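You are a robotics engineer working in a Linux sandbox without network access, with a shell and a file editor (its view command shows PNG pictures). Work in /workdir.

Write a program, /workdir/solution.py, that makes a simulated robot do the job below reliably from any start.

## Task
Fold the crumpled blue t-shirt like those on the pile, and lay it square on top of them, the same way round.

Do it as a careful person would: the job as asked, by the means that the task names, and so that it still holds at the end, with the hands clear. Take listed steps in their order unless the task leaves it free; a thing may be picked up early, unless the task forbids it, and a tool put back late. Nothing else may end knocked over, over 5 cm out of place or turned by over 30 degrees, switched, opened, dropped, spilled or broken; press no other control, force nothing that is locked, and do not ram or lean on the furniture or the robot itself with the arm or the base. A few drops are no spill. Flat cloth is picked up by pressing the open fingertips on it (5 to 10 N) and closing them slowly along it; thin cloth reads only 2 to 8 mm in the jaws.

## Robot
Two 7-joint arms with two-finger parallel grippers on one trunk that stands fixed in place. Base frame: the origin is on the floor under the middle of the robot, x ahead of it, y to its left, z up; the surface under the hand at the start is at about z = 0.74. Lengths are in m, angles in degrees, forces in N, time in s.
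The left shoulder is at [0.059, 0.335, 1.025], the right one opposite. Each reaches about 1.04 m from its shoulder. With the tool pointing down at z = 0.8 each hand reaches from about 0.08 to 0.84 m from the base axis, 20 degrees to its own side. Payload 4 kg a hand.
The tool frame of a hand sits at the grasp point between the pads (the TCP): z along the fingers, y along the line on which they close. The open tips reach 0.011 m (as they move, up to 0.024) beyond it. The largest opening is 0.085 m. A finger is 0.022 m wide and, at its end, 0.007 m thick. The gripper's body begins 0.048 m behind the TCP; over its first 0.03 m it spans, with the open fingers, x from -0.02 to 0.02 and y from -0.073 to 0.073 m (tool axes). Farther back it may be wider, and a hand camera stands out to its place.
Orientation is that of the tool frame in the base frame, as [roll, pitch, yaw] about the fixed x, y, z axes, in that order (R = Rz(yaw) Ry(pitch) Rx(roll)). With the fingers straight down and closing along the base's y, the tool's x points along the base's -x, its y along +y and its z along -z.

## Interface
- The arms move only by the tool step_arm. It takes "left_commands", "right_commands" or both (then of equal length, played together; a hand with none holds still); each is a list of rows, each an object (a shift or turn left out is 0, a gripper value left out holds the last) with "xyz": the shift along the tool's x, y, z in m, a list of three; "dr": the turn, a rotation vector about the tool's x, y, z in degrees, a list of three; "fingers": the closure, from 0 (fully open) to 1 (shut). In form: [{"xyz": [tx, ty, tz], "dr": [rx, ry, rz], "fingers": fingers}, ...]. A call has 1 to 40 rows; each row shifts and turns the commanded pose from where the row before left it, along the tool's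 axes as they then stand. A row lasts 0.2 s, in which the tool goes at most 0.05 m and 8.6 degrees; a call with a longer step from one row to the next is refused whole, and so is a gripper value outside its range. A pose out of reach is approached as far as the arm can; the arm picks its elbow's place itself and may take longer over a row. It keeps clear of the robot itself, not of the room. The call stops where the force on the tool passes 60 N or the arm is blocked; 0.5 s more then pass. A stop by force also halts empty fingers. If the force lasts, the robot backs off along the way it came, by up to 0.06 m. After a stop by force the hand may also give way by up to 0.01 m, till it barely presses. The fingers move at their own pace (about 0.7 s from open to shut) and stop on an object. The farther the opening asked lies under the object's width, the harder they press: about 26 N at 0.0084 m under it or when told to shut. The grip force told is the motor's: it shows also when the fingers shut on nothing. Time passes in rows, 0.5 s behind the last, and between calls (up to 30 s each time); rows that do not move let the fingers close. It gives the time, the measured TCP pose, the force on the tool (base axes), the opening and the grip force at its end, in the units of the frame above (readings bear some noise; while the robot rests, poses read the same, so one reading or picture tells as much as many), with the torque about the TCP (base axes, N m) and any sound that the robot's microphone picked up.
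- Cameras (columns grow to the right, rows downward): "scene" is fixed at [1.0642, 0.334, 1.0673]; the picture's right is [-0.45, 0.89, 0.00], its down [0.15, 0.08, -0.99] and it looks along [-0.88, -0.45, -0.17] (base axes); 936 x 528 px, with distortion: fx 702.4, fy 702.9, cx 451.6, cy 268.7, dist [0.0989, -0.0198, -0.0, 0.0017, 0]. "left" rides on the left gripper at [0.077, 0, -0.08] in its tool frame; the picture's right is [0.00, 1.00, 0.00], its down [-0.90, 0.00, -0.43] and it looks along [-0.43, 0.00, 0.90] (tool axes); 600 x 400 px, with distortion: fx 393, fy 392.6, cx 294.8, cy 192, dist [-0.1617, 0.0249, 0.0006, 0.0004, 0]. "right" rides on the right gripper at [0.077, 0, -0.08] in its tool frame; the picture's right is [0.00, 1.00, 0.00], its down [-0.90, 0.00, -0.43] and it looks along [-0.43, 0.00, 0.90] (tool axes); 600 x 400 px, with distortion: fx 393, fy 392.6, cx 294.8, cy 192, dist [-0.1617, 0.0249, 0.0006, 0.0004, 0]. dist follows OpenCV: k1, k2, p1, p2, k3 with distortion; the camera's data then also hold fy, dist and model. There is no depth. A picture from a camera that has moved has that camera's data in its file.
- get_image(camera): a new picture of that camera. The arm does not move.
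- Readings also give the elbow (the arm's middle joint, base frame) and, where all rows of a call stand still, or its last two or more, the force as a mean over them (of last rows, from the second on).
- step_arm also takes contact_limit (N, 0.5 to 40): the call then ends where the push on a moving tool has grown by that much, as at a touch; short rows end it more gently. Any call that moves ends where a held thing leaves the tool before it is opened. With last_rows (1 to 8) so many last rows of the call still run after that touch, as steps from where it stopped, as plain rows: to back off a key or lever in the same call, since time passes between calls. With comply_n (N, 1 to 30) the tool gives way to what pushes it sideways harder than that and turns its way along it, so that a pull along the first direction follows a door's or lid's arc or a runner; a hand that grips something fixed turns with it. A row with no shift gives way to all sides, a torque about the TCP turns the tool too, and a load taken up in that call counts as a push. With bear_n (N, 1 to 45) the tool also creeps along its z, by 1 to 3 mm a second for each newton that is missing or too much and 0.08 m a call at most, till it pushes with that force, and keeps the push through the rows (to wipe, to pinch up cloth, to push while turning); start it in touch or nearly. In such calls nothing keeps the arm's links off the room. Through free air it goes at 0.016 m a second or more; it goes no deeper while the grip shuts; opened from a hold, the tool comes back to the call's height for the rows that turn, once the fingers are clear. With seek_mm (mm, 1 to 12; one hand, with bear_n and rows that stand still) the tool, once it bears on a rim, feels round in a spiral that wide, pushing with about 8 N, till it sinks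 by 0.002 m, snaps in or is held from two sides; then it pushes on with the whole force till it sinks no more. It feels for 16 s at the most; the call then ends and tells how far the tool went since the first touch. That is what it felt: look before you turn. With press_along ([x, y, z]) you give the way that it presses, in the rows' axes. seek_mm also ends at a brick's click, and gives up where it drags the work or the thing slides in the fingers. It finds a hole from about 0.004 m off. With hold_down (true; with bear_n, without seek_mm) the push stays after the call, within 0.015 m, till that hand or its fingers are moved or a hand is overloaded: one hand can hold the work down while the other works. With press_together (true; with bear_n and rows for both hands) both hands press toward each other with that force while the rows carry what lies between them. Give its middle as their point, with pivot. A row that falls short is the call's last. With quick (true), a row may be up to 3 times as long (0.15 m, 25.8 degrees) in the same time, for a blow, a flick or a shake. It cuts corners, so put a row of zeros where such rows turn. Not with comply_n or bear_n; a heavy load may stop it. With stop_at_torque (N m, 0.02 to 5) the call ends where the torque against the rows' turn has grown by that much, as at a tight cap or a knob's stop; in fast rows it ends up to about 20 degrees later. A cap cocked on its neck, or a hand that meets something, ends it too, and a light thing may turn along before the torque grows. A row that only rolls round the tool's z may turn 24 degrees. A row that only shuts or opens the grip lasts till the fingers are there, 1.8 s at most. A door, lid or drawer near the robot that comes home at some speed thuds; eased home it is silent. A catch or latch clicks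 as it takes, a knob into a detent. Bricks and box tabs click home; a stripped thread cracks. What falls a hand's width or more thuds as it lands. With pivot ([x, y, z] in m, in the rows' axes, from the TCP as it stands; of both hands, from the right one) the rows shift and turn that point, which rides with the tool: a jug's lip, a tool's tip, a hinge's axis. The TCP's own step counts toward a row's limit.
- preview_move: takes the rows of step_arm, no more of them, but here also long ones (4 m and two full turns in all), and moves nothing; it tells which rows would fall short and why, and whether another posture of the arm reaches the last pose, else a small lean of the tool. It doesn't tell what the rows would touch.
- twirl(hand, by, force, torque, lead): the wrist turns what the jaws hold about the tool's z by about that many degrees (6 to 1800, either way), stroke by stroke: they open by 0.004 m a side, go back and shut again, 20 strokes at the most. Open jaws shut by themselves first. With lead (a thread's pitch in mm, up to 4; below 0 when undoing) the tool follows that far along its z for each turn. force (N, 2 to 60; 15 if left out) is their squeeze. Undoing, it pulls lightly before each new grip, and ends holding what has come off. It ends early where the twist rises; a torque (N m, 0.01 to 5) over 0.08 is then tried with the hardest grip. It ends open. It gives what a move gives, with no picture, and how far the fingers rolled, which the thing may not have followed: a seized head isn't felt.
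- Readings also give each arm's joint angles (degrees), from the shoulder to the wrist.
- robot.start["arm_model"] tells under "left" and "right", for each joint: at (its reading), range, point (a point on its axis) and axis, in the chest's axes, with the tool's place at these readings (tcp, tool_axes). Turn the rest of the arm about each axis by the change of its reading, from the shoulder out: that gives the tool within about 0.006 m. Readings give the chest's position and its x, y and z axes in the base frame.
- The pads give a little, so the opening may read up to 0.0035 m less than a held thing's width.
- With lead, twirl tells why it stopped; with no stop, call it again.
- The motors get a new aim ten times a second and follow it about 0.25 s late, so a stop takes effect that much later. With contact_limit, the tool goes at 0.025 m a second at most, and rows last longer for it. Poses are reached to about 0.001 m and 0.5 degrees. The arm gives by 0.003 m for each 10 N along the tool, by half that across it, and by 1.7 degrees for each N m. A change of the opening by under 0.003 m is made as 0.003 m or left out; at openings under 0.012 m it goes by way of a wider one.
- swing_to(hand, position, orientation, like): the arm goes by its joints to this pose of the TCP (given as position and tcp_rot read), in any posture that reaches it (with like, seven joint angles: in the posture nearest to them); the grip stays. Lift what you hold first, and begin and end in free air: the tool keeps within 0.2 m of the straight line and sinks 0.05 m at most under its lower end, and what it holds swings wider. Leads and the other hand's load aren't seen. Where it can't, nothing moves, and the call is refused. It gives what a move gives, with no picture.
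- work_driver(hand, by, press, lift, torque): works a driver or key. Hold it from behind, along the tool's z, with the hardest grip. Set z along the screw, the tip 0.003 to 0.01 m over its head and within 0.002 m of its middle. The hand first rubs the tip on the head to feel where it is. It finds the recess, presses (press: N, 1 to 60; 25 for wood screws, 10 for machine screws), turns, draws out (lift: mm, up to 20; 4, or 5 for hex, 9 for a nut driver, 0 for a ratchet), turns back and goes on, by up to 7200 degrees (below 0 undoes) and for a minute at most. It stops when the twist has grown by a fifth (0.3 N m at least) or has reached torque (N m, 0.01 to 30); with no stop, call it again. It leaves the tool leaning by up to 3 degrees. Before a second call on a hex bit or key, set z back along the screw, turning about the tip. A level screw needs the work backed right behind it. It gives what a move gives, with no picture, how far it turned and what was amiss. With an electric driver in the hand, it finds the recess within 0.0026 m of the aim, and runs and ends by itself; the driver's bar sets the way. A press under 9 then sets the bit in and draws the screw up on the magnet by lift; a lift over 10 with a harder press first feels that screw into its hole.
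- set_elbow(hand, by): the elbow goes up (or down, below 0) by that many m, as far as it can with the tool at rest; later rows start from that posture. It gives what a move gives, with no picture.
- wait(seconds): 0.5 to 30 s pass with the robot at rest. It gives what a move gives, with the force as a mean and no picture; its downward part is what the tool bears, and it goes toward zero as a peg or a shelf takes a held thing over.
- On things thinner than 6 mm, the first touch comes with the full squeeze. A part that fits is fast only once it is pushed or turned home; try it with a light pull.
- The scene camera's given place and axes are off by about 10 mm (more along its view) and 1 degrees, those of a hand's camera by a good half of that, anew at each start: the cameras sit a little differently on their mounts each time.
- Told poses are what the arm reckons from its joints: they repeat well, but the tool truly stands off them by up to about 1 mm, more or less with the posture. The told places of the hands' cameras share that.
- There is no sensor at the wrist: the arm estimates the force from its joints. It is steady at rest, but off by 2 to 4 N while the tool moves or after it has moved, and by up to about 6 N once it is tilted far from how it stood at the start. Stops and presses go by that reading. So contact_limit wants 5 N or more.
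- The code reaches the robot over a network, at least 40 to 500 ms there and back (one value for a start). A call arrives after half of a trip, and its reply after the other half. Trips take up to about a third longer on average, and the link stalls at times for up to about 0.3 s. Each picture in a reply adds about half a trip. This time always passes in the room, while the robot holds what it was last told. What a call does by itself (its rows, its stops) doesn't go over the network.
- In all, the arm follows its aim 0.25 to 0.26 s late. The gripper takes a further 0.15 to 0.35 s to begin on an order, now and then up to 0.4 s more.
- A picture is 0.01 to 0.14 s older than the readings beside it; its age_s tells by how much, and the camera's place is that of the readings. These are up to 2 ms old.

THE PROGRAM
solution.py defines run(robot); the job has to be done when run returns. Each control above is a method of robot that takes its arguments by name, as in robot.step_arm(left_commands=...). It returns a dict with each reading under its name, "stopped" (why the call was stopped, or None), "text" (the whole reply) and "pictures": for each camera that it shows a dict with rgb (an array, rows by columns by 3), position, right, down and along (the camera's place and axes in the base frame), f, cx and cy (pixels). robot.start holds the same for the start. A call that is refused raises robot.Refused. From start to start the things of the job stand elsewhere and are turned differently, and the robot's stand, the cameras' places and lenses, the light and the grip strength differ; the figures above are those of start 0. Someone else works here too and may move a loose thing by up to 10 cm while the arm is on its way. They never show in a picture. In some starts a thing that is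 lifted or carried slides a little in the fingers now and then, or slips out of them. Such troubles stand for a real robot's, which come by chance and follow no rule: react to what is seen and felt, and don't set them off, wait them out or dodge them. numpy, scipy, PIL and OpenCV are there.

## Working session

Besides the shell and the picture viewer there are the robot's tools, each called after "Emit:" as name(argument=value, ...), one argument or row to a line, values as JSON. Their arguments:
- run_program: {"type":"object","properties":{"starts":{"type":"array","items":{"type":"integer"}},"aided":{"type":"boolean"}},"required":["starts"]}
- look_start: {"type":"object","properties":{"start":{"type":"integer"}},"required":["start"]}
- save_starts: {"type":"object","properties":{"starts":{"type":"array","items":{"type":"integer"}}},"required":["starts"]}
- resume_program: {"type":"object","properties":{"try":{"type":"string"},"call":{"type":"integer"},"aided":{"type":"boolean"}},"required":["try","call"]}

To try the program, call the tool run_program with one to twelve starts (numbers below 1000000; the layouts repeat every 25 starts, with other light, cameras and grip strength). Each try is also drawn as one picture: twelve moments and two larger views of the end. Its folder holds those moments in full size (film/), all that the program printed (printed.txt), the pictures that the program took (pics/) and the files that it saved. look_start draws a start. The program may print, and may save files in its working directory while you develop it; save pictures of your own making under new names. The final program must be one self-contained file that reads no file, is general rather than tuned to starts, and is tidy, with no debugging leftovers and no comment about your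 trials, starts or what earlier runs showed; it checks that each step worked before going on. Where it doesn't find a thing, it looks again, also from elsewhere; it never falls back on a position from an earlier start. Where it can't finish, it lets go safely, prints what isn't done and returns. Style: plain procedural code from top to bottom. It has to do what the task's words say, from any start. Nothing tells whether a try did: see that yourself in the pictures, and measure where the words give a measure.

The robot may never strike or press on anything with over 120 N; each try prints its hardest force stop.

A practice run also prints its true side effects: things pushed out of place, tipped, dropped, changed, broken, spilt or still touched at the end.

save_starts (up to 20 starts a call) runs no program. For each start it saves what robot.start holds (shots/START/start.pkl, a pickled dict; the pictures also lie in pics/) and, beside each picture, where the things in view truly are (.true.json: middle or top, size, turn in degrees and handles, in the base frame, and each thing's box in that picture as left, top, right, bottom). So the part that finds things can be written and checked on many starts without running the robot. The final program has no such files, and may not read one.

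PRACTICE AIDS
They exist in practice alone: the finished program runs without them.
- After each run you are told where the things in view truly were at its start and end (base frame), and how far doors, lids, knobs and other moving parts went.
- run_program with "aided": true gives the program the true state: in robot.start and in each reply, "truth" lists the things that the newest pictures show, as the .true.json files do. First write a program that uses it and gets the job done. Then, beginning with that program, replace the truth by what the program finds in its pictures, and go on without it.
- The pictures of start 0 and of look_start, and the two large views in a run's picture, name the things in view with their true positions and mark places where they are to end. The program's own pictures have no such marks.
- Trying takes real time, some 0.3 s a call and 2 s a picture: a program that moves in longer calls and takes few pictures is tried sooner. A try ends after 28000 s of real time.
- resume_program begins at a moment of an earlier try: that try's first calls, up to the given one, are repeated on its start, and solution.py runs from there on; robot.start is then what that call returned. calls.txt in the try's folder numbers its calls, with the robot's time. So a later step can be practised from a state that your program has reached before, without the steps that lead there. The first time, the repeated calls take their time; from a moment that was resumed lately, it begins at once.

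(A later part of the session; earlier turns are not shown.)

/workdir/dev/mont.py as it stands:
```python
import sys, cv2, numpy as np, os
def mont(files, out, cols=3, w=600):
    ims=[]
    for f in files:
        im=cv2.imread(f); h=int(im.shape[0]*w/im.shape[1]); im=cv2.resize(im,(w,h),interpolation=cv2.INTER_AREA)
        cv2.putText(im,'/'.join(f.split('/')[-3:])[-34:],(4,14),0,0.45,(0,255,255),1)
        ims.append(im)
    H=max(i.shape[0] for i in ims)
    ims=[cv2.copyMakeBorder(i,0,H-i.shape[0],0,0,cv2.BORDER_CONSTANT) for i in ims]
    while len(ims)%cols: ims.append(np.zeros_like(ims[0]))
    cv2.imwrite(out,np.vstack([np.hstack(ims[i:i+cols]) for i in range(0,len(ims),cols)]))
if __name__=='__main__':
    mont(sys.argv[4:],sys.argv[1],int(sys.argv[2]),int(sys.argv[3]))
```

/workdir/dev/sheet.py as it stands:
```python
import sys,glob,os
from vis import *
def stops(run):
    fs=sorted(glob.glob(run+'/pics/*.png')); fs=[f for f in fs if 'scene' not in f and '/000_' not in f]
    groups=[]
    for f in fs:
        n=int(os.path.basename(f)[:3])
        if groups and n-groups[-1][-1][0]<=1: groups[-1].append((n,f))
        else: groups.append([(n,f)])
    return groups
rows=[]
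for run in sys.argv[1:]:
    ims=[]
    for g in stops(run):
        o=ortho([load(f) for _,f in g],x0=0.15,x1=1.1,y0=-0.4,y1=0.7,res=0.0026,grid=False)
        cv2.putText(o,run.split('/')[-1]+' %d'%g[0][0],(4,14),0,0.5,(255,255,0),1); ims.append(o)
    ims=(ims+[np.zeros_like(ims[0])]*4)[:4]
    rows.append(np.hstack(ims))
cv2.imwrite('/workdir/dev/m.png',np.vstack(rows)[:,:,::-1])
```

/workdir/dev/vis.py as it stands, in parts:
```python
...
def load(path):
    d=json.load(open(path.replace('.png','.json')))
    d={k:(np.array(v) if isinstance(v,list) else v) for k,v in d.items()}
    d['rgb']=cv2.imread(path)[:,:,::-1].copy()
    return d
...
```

```bash
cd /workdir/dev; python3 sheet.py ../runs/007_start0 ../runs/007_start50 ../runs/007_start52 ../runs/007_start59; cat ../runs/007_start50/log.txt | cut -c1-260
```

```text
#1 swing t=9.0 dt=9.0 real=5.6 [ 6.  8.  0. 97. -0. 75. -6.] None l p[0.4201, 0.29, 1.0499] F[0.5, 0.1, -1.5] w0.0852 q[5, 8, 0, 97, 0, 74, -6] []
#2 swing t=17.0 dt=8.0 real=7.9 [-5.  7.  0. 89. -0. 84.  5.] None r p[0.42, -0.3597, 1.1001] F[-0.3, -0.3, 1.3] w0.0852 q[-8, 6, -3, 89, 0, 83, 4] []
#3 play 10 t=20.5 dt=3.5 real=10.8 None err {'l': [0.1, 2.1, -1.3]} l p[0.3788, -0.0491, 0.7777] F[0.3, -0.5, -0.1] w0.0512 q[43, 45, -10, 94, 10, 41, -38] []
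#4 play 13 t=30.1 dt=9.6 real=164.9 None err {'l': [1.9, 1.6, -9.6]} l p[0.3807, -0.0475, 0.7681] F[0.7, 3.8, 6.8] w0.0064 q[44, 45, -9, 95, 11, 40, -39] []
#5 play 31 t=37.3 dt=7.2 real=101.4 None err {'l': [-0.6, 1.3, -7.4]} l p[0.4984, 0.3913, 1.1426] F[-0.2, 0.7, -0.2] w0.0060 q[-3, 0, 18, 96, -22, 62, 48] []
#6 play 6 t=40.1 dt=2.8 real=28.7 None err {'r': [1.3, -1.0, 0.3]} r p[0.4503, -0.111, 1.1003] F[0.7, -0.5, 1.3] w0.0852 q[12, 2, -21, 99, 7, 53, -16] []
#7 shot right [[0.473, 0.143, 0.757], [0.636, -0.016, 0.752], [0.497, -0.026, 0.741], [0.499, 0.39, 1.123]] [0.624, 0.278, 0.798] 0.21 1.142
#8 play 9 t=43.3 dt=3.2 real=29.4 None err {'r': [1.1, -1.5, 0.4]} r p[0.6311, -0.0038, 0.7794] F[0.0, -0.6, 1.0] w0.0512 q[24, 63, -14, 52, 14, 66, -26] []
#9 play 13 t=52.7 dt=9.4 real=83.5 None err {'r': [0.3, 1.6, -13.4]} r p[0.6314, -0.0022, 0.766] F[-1.5, 0.1, 7.2] w0.0024 q[24, 64, -14, 52, 14, 64, -26] []
#10 play 15 t=57.4 dt=4.7 real=55.3 None err {'l': [-0.7, -0.3, -1.1], 'r': [0.2, 1.8, -5.2]} l p[0.7983, 0.4897, 1.2589] F[0.1, 1.0, -0.2] w0.0052 q[-18, 36, 9, 35, -33, 67, 35] r p[0.7992, -0.2082, 1.2548] F[0.0, -0.4, 1.1] w0.0024 q[2, 34, -17, 37, 13, 63, 
#11 shot scene [[0.78, 0.096, 0.924], [0.819, -0.212, 1.234], [0.769, 0.038, 0.757], [0.806, 0.487, 1.241]] [0.817, 0.378, 0.911] 0.16 1.268
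#12 play 17 t=62.2 dt=4.8 real=45.2 None err {'l': [2.4, -2.6, -0.6], 'r': [-1.7, 0.3, 2.2]} l p[0.3814, 0.4874, 0.7844] F[0.1, -0.5, -0.2] w0.0052 q[-32, 30, 0, 131, -34, 12, 75] r p[0.3773, -0.2097, 0.7872] F[1.9, 0.3, 1.3] w0.0024 q[22, 28, 0, 135, 21, 6, -
#13 play 7 t=65.2 dt=3.0 real=29.4 None err {'l': [0.7, 0.8, -0.9], 'r': [0.4, 0.2, 0.0]} l p[0.3821, 0.4882, 0.8635] F[-0.5, 0.0, -1.4] w0.0508 q[-21, 18, 13, 126, -22, 30, 63] r p[0.3777, -0.2095, 0.8672] F[0.9, 0.0, 0.5] w0.0512 q[11, 15, -13, 130, 14, 25, 
#14 play 12 t=68.4 dt=3.2 real=9.5 None err {'l': [0.2, -0.2, 0.5], 'r': [1.5, 0.4, -1.3]} l p[0.4992, 0.2898, 1.3305] F[0.8, 0.2, -0.4] w0.0852 q[5, 3, -1, 56, 3, 92, -7] r p[0.5005, -0.0096, 1.3287] F[-0.6, -1.5, 0.8] w0.0852 q[42, 21, -16, 36, 34, 99, -44] 
#15 shot right [[0.638, 0.086, 0.742], [0.345, -0.213, 0.758], [0.802, 0.029, 0.741], [0.372, 0.494, 0.759]] [0.705, 0.372, 0.745] 0.62 0.779
#16 shot left [[0.638, 0.086, 0.742], [0.345, -0.213, 0.758], [0.802, 0.029, 0.741], [0.372, 0.494, 0.759]] [0.705, 0.372, 0.745] 0.62 0.779
#17 play 14 t=73.0 dt=4.6 real=5.5 None err {'l': [-0.1, 2.3, 0.0], 'r': [3.4, 0.7, 2.5]} l p[0.3787, 0.4829, 0.779] F[0.9, -0.8, 0.5] w0.0512 q[-19, 33, 7, 124, -10, 23, 46] r p[0.7839, 0.0337, 0.7841] F[0.2, -1.7, 2.5] w0.0512 q[21, 70, -20, 41, 29, 48, -20]
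#18 play 13 t=84.0 dt=11.0 real=109.7 None err {'l': [-0.4, -1.9, -12.3], 'r': [8.1, 5.9, -16.0]} l p[0.3783, 0.481, 0.7667] F[-0.6, -3.3, 7.0] w0.0064 q[-20, 35, 7, 124, -10, 21, 46] r p[0.792, 0.0396, 0.7681] F[0.6, 2.4, 7.7] w0.0036 q[22, 73, -20, 37, 29, 4
#19 play 18 t=88.9 dt=4.9 real=44.5 None err {'l': [-1.5, 1.0, -1.6], 'r': [0.3, 0.4, -5.8]} l p[0.8475, 0.451, 1.3584] F[-1.1, 0.2, -1.8] w0.0052 q[-20, 34, -3, 37, -33, 49, 35] r p[0.8493, -0.1696, 1.3542] F[-0.4, -0.1, 1.1] w0.0028 q[4, 33, -22, 38, 25, 44,
#20 shot scene [[0.858, 0.392, 0.89], [0.863, -0.05, 0.84], [0.895, -0.174, 1.337], [0.85, 0.453, 1.341]] [0.961, 0.147, 1.239] 0.18 1.379
#21 play 19 t=94.4 dt=5.5 real=38.5 None err {'l': [2.1, -0.2, -2.3], 'r': [-2.4, 0.1, 1.2]} l p[0.3811, 0.4498, 0.7827] F[-0.3, -1.4, -0.1] w0.0052 q[-30, 30, -5, 133, -22, 8, 57] r p[0.3766, -0.1699, 0.7862] F[1.0, 0.8, 1.0] w0.0028 q[25, 29, -5, 132, 36, 10
#22 play 7 t=97.3 dt=2.9 real=18.9 None err {'l': [0.2, -0.3, -0.3], 'r': [0.4, 0.3, 0.8]} l p[0.3813, 0.4495, 0.8624] F[0.5, 0.5, -1.1] w0.0508 q[-23, 16, 3, 129, -16, 26, 50] r p[0.377, -0.1696, 0.867] F[1.2, -0.8, 0.9] w0.0508 q[11, 18, -22, 127, 23, 28, -4
#23 play 11 t=100.4 dt=3.1 real=3.3 None err {'l': [1.1, -1.6, -0.6], 'r': [1.3, 0.3, -1.6]} l p[0.5001, 0.2884, 1.3294] F[0.9, 0.3, -0.2] w0.0852 q[0, 4, -9, 55, 4, 93, -7] r p[0.5003, -0.0097, 1.3284] F[0.2, -0.7, 0.8] w0.0848 q[40, 22, -22, 36, 37, 100, -45
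#24 shot right [[0.791, 0.388, 0.751], [0.82, -0.056, 0.742], [0.4, -0.181, 0.752], [0.381, 0.469, 0.76]] [0.513, 0.134, 0.756] 0.67 0.786
#25 shot left [[0.791, 0.388, 0.751], [0.82, -0.056, 0.742], [0.4, -0.181, 0.752], [0.381, 0.469, 0.76]] [0.513, 0.134, 0.756] 0.67 0.786
#26 play 14 t=105.1 dt=4.7 real=3.1 None err {'l': [2.5, 1.5, 1.4], 'r': [1.3, -1.0, 0.7]} l p[0.7767, 0.3764, 0.7812] F[0.3, 0.3, -1.1] w0.0512 q[-4, 68, -3, 38, 3, 68, 2] r p[0.7976, -0.0478, 0.7821] F[0.4, -0.5, 1.1] w0.0508 q[14, 70, -24, 41, 31, 53, -19] 
#27 play 13 t=118.5 dt=13.4 real=83.1 None err {'l': [3.8, -4.4, -14.0], 'r': [7.5, 5.1, -13.9]} l p[0.7805, 0.372, 0.7672] F[-1.4, -4.4, 7.1] w0.0040 q[-4, 69, -3, 38, 3, 67, 2] r p[0.8051, -0.0427, 0.7682] F[-1.3, 1.4, 7.1] w0.0024 q[15, 72, -24, 37, 30, 53,
#28 play 17 t=122.8 dt=4.3 real=29.2 None err {'l': [3.4, -0.1, -3.4], 'r': [3.3, -0.1, -5.1]} l p[0.4024, 0.3499, 1.4066] F[0.9, -0.7, -0.2] w0.0036 q[-16, -4, -1, 49, -13, 105, 17] r p[0.4023, -0.0701, 1.4049] F[1.5, 0.3, 0.1] w0.0024 q[36, 8, -27, 38, 33, 1
#29 shot scene [[0.422, 0.347, 1.395], [0.432, -0.064, 1.378], [0.39, -0.086, 0.848], [0.383, 0.406, 0.837]] [0.372, 0.132, 0.745] 0.15 1.404
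#30 play 21 t=128.4 dt=5.6 real=32.2 None err {'l': [-0.2, -2.3, -1.1], 'r': [0.4, 4.4, 6.1]} l p[0.9388, 0.3477, 0.7839] F[0.4, 0.0, -1.4] w0.0036 q[-6, 74, -9, 35, -1, 34, 18] r p[0.9394, -0.0656, 0.7911] F[-0.2, -0.8, 2.7] w0.0024 q[15, 76, -11, 37, 34, 23,
#31 play 7 t=131.6 dt=3.2 real=8.2 None err {'l': [0.3, -0.1, 0.5], 'r': [1.0, -0.7, -2.5]} l p[0.9391, 0.3476, 0.8644] F[-0.9, 1.4, -1.3] w0.0516 q[-6, 69, -9, 33, -1, 42, 16] r p[0.9404, -0.0663, 0.8686] F[-0.8, -1.3, 2.2] w0.0508 q[14, 70, -16, 35, 35, 30, 
#32 play 14 t=136.0 dt=4.4 real=4.1 None err {'l': [1.7, 0.4, 0.5], 'r': [1.4, 3.4, -0.3]} l p[0.5007, 0.2904, 1.3305] F[-1.2, 0.2, -0.1] w0.0852 q[2, 4, -5, 55, 4, 93, -6] r p[0.5004, -0.0066, 1.3297] F[-0.8, -0.6, 1.3] w0.0848 q[44, 22, -13, 35, 33, 99, -43]
#33 shot right [[0.963, 0.359, 0.742], [0.965, -0.052, 0.742], [0.451, -0.068, 0.741], [0.449, 0.388, 0.747]] [0.366, 0.129, 0.742] 0.82 0.795
#34 shot left [[0.963, 0.359, 0.742], [0.965, -0.052, 0.742], [0.451, -0.068, 0.741], [0.449, 0.388, 0.747]] [0.366, 0.129, 0.742] 0.82 0.795
```

View /workdir/dev/m.png

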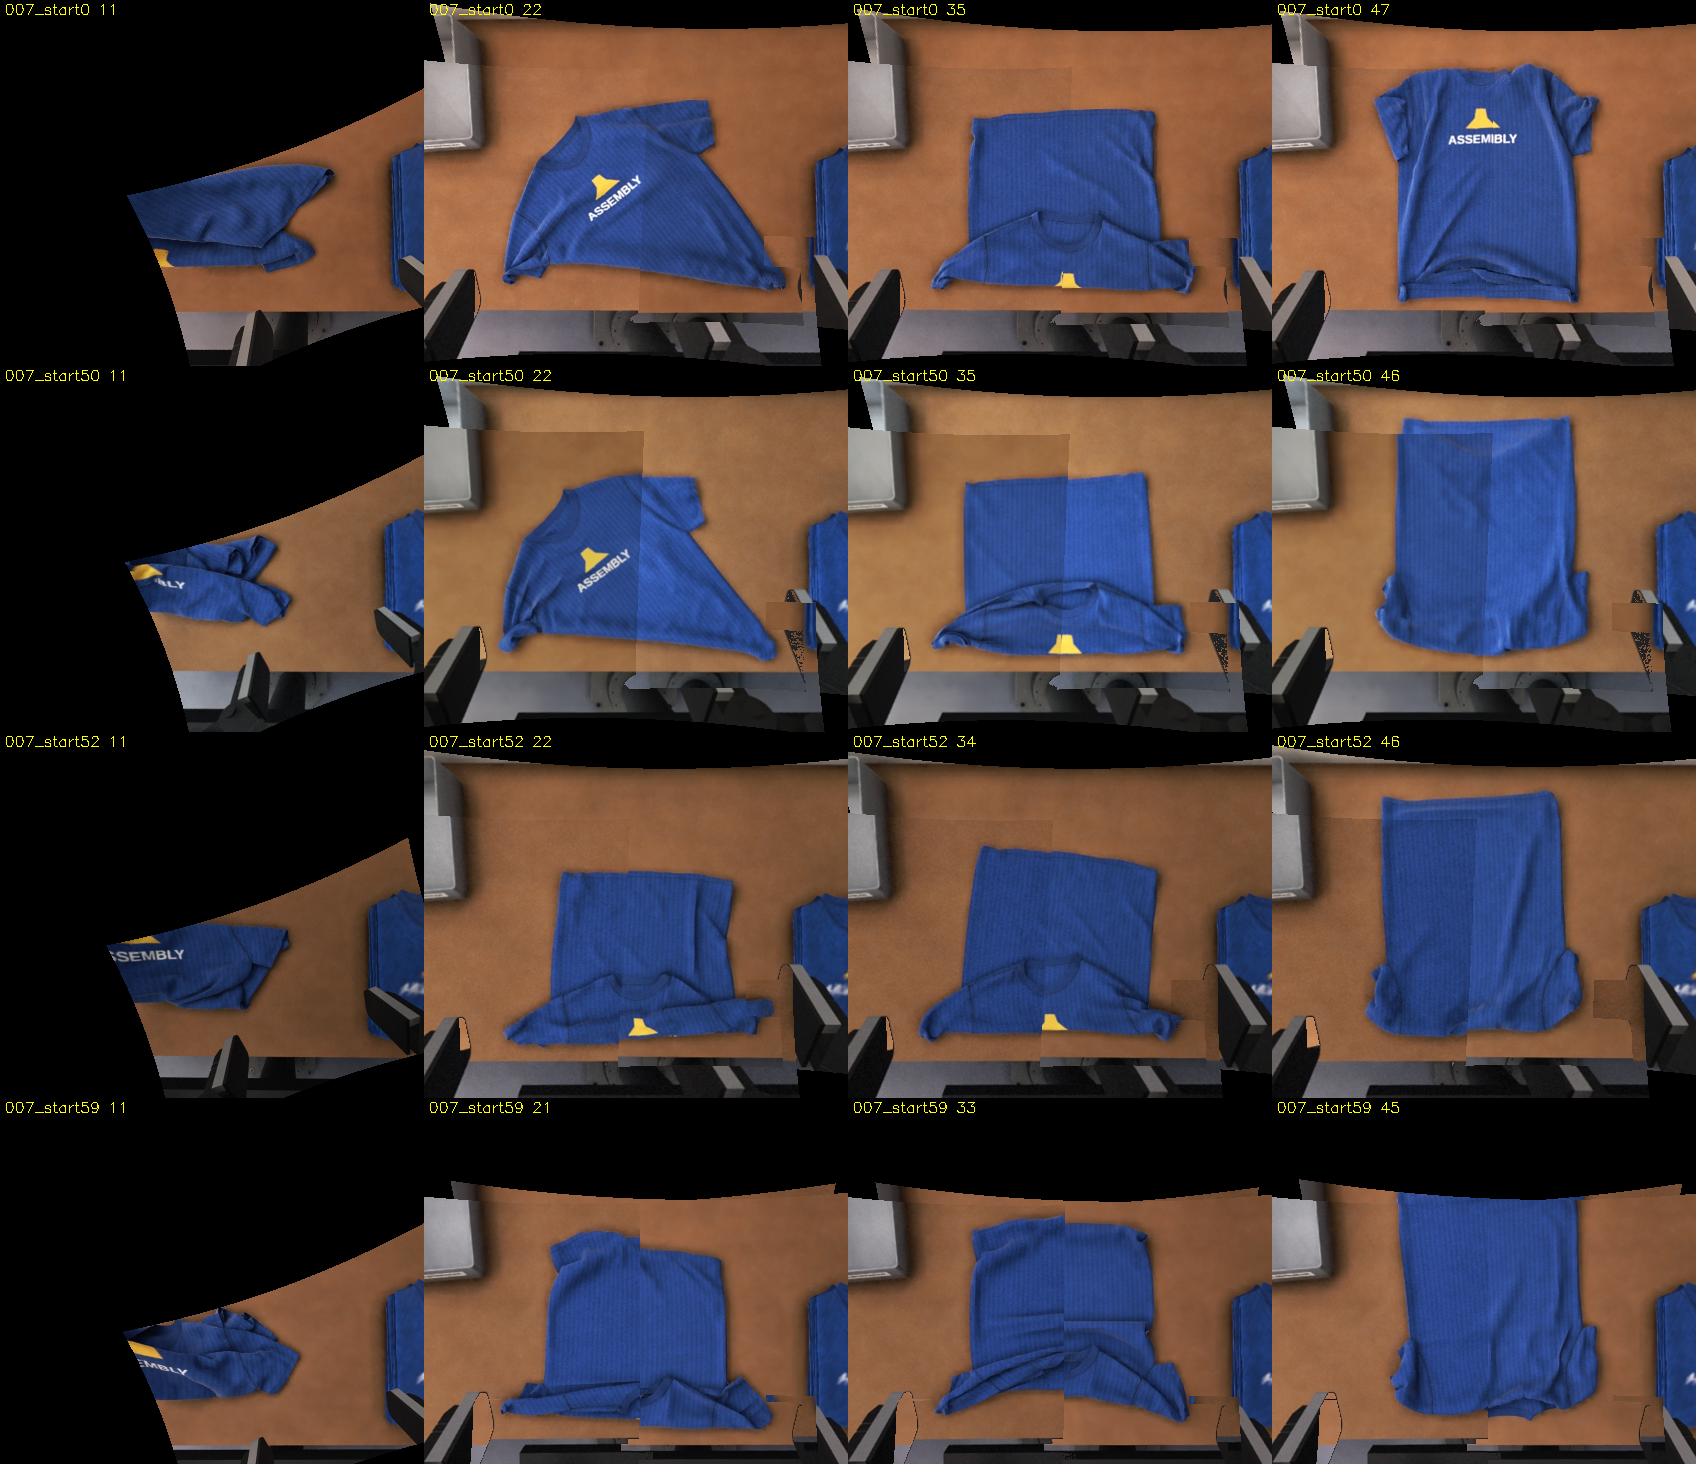

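View /workdir/runs/007_start50/film.png

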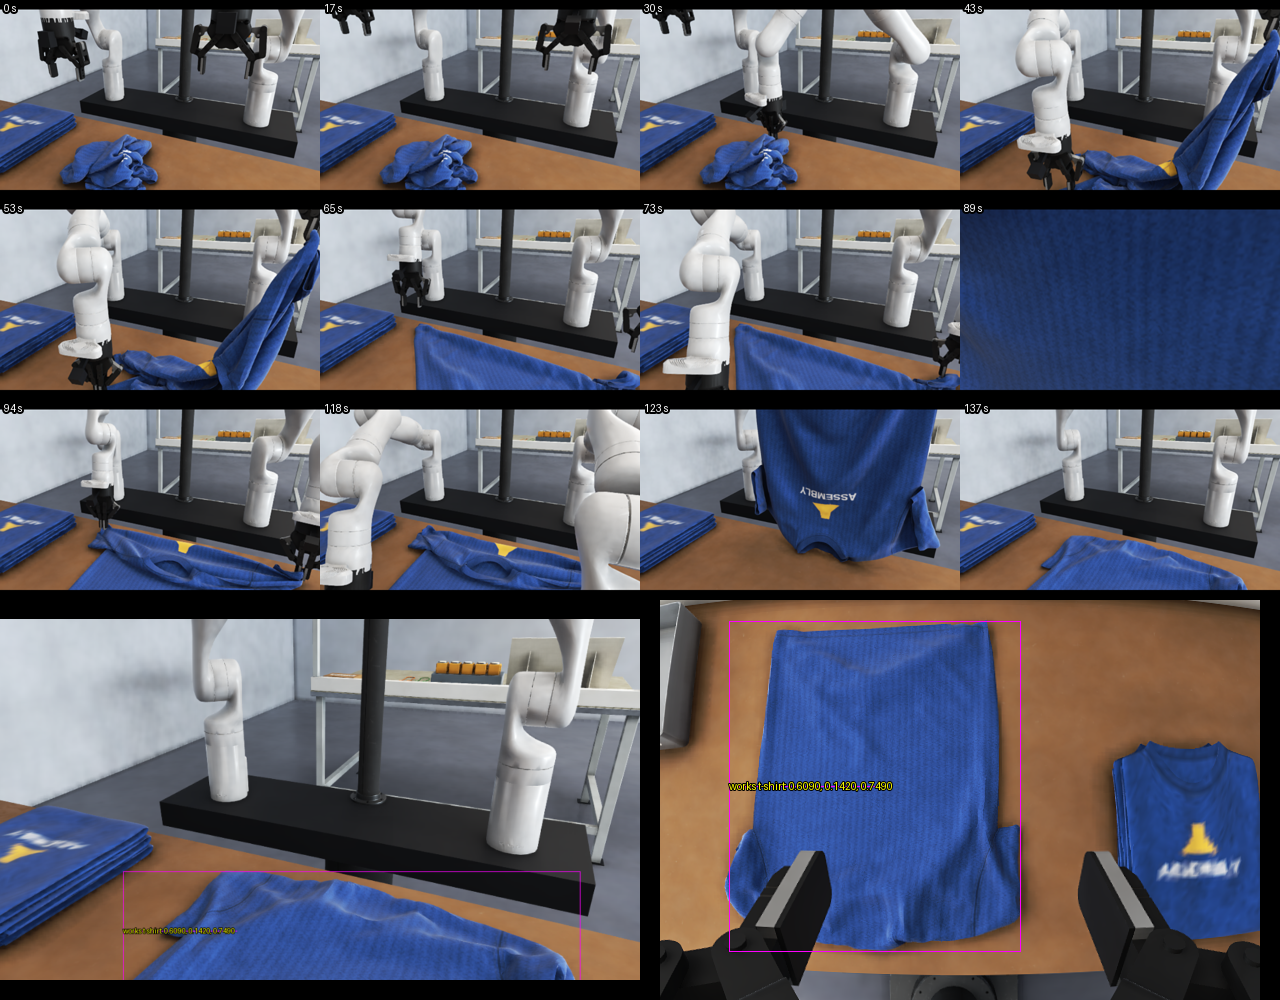

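```bash
cd /workdir; cat runs/007_start50/pics/046_right.json 2>/dev/null || ls runs/007_start50/pics; python3 - <<'E'
import json,pickle
s=pickle.load(open('/workdir/shots/0/start.pkl','rb'))
print({k:(v if k!='rgb' else v.shape) for k,v in s['pictures']['left'].items()})
print(json.dumps(json.load(open('/workdir/shots/0/pics/000_scene.true.json')))[:3000])
E
cat runs/007_start50/calls.txt | cut -c1-150 | head -60
```

```text
{"position": [0.5196, -0.0072, 1.4354], "right": [-0.0024, -1.0, -0.0004], "down": [-0.9884, 0.0024, -0.1517], "along": [0.1517, 0.0, -0.9884], "f": 393.0, "cx": 294.8, "cy": 192.0, "fy": 392.6, "dist": [-0.1617, 0.0249, 0.0006, 0.0004, 0], "model": "radial", "age_s": 0.034}{'position': array([0.4091, 0.2429, 1.1292]), 'right': array([1.3e-03, 1.0e+00, 5.0e-04]), 'down': array([ 0.903 , -0.0013,  0.4297]), 'along': array([ 4.297e-01, -1.000e-04, -9.030e-01]), 'f': 393.0, 'cx': 294.8, 'cy': 192.0, 'fy': 392.6, 'dist': array([-0.1617,  0.0249,  0.0006,  0.0004,  0.    ]), 'model': 'radial', 'age_s': 0.044, 'rgb': (400, 600, 3)}
{"time_s": 0.0, "things": [{"name": "works t-shirt", "centre": [0.534, -0.022, 0.771], "corners": [[0.629, -0.133, 0.766], [0.608, 0.108, 0.742], [0.377, 0.01, 0.745], [0.368, -0.079, 0.745]], "top_z": 0.843, "own_corners": [[0.459, -0.029, 0.742], [0.496, -0.126, 0.741], [0.623, -0.007, 0.741], [0.364, -0.054, 0.741]], "lies_open": 0.16, "neck": [0.544, 0.011, 0.742], "box": [217, 394, 511, 541]}, {"name": "folded works t-shirt", "centre": [0.539, -0.44, 0.789], "size": [0.286, 0.372, 0.02], "yaw": -90.0, "tilt": 0, "foot_top_z": [0.779, 0.799], "box": [-42, 333, 268, 464]}, {"name": "folded works t-shirt", "centre": [0.55, -0.432, 0.769], "size": [0.286, 0.372, 0.02], "yaw": -89.0, "tilt": 0, "foot_top_z": [0.756, 0.781], "box":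 [-43, 369, 270, 488]}, {"name": "folded works t-shirt", "centre": [0.546, -0.442, 0.749], "size": [0.286, 0.372, 0.02], "yaw": -91.0, "tilt": 0, "foot_top_z": [0.736, 0.762], "box": [-43, 384, 272, 504]}]}
1 9.0 s swing_to
2 17.0 s swing_to
3 20.5 s step_arm
4 30.1 s step_arm
5 37.3 s step_arm
6 40.1 s step_arm
7 40.4 s get_image
8 43.3 s step_arm
9 52.7 s step_arm
10 57.4 s step_arm
11 57.7 s get_image
12 62.2 s step_arm
13 65.2 s step_arm
14 68.4 s step_arm
15 68.7 s get_image
16 69.2 s get_image
17 73.0 s step_arm
18 84.0 s step_arm
19 88.9 s step_arm
20 89.3 s get_image
21 94.4 s step_arm
22 97.3 s step_arm
23 100.4 s step_arm
24 100.7 s get_image
25 101.2 s get_image
26 105.1 s step_arm
27 118.5 s step_arm
28 122.8 s step_arm
29 123.1 s get_image
30 128.4 s step_arm
31 131.6 s step_arm
32 136.0 s step_arm
33 136.4 s get_image
34 136.8 s get_image
```

```bash
cd /workdir/dev; python3 mont.py m.png 3 600 ../runs/007_start50/pics/02[23]*.png ../runs/007_start50/pics/000_left.png ../runs/007_start71/pics/0[234]*t.png
```

```text
(no output)
```

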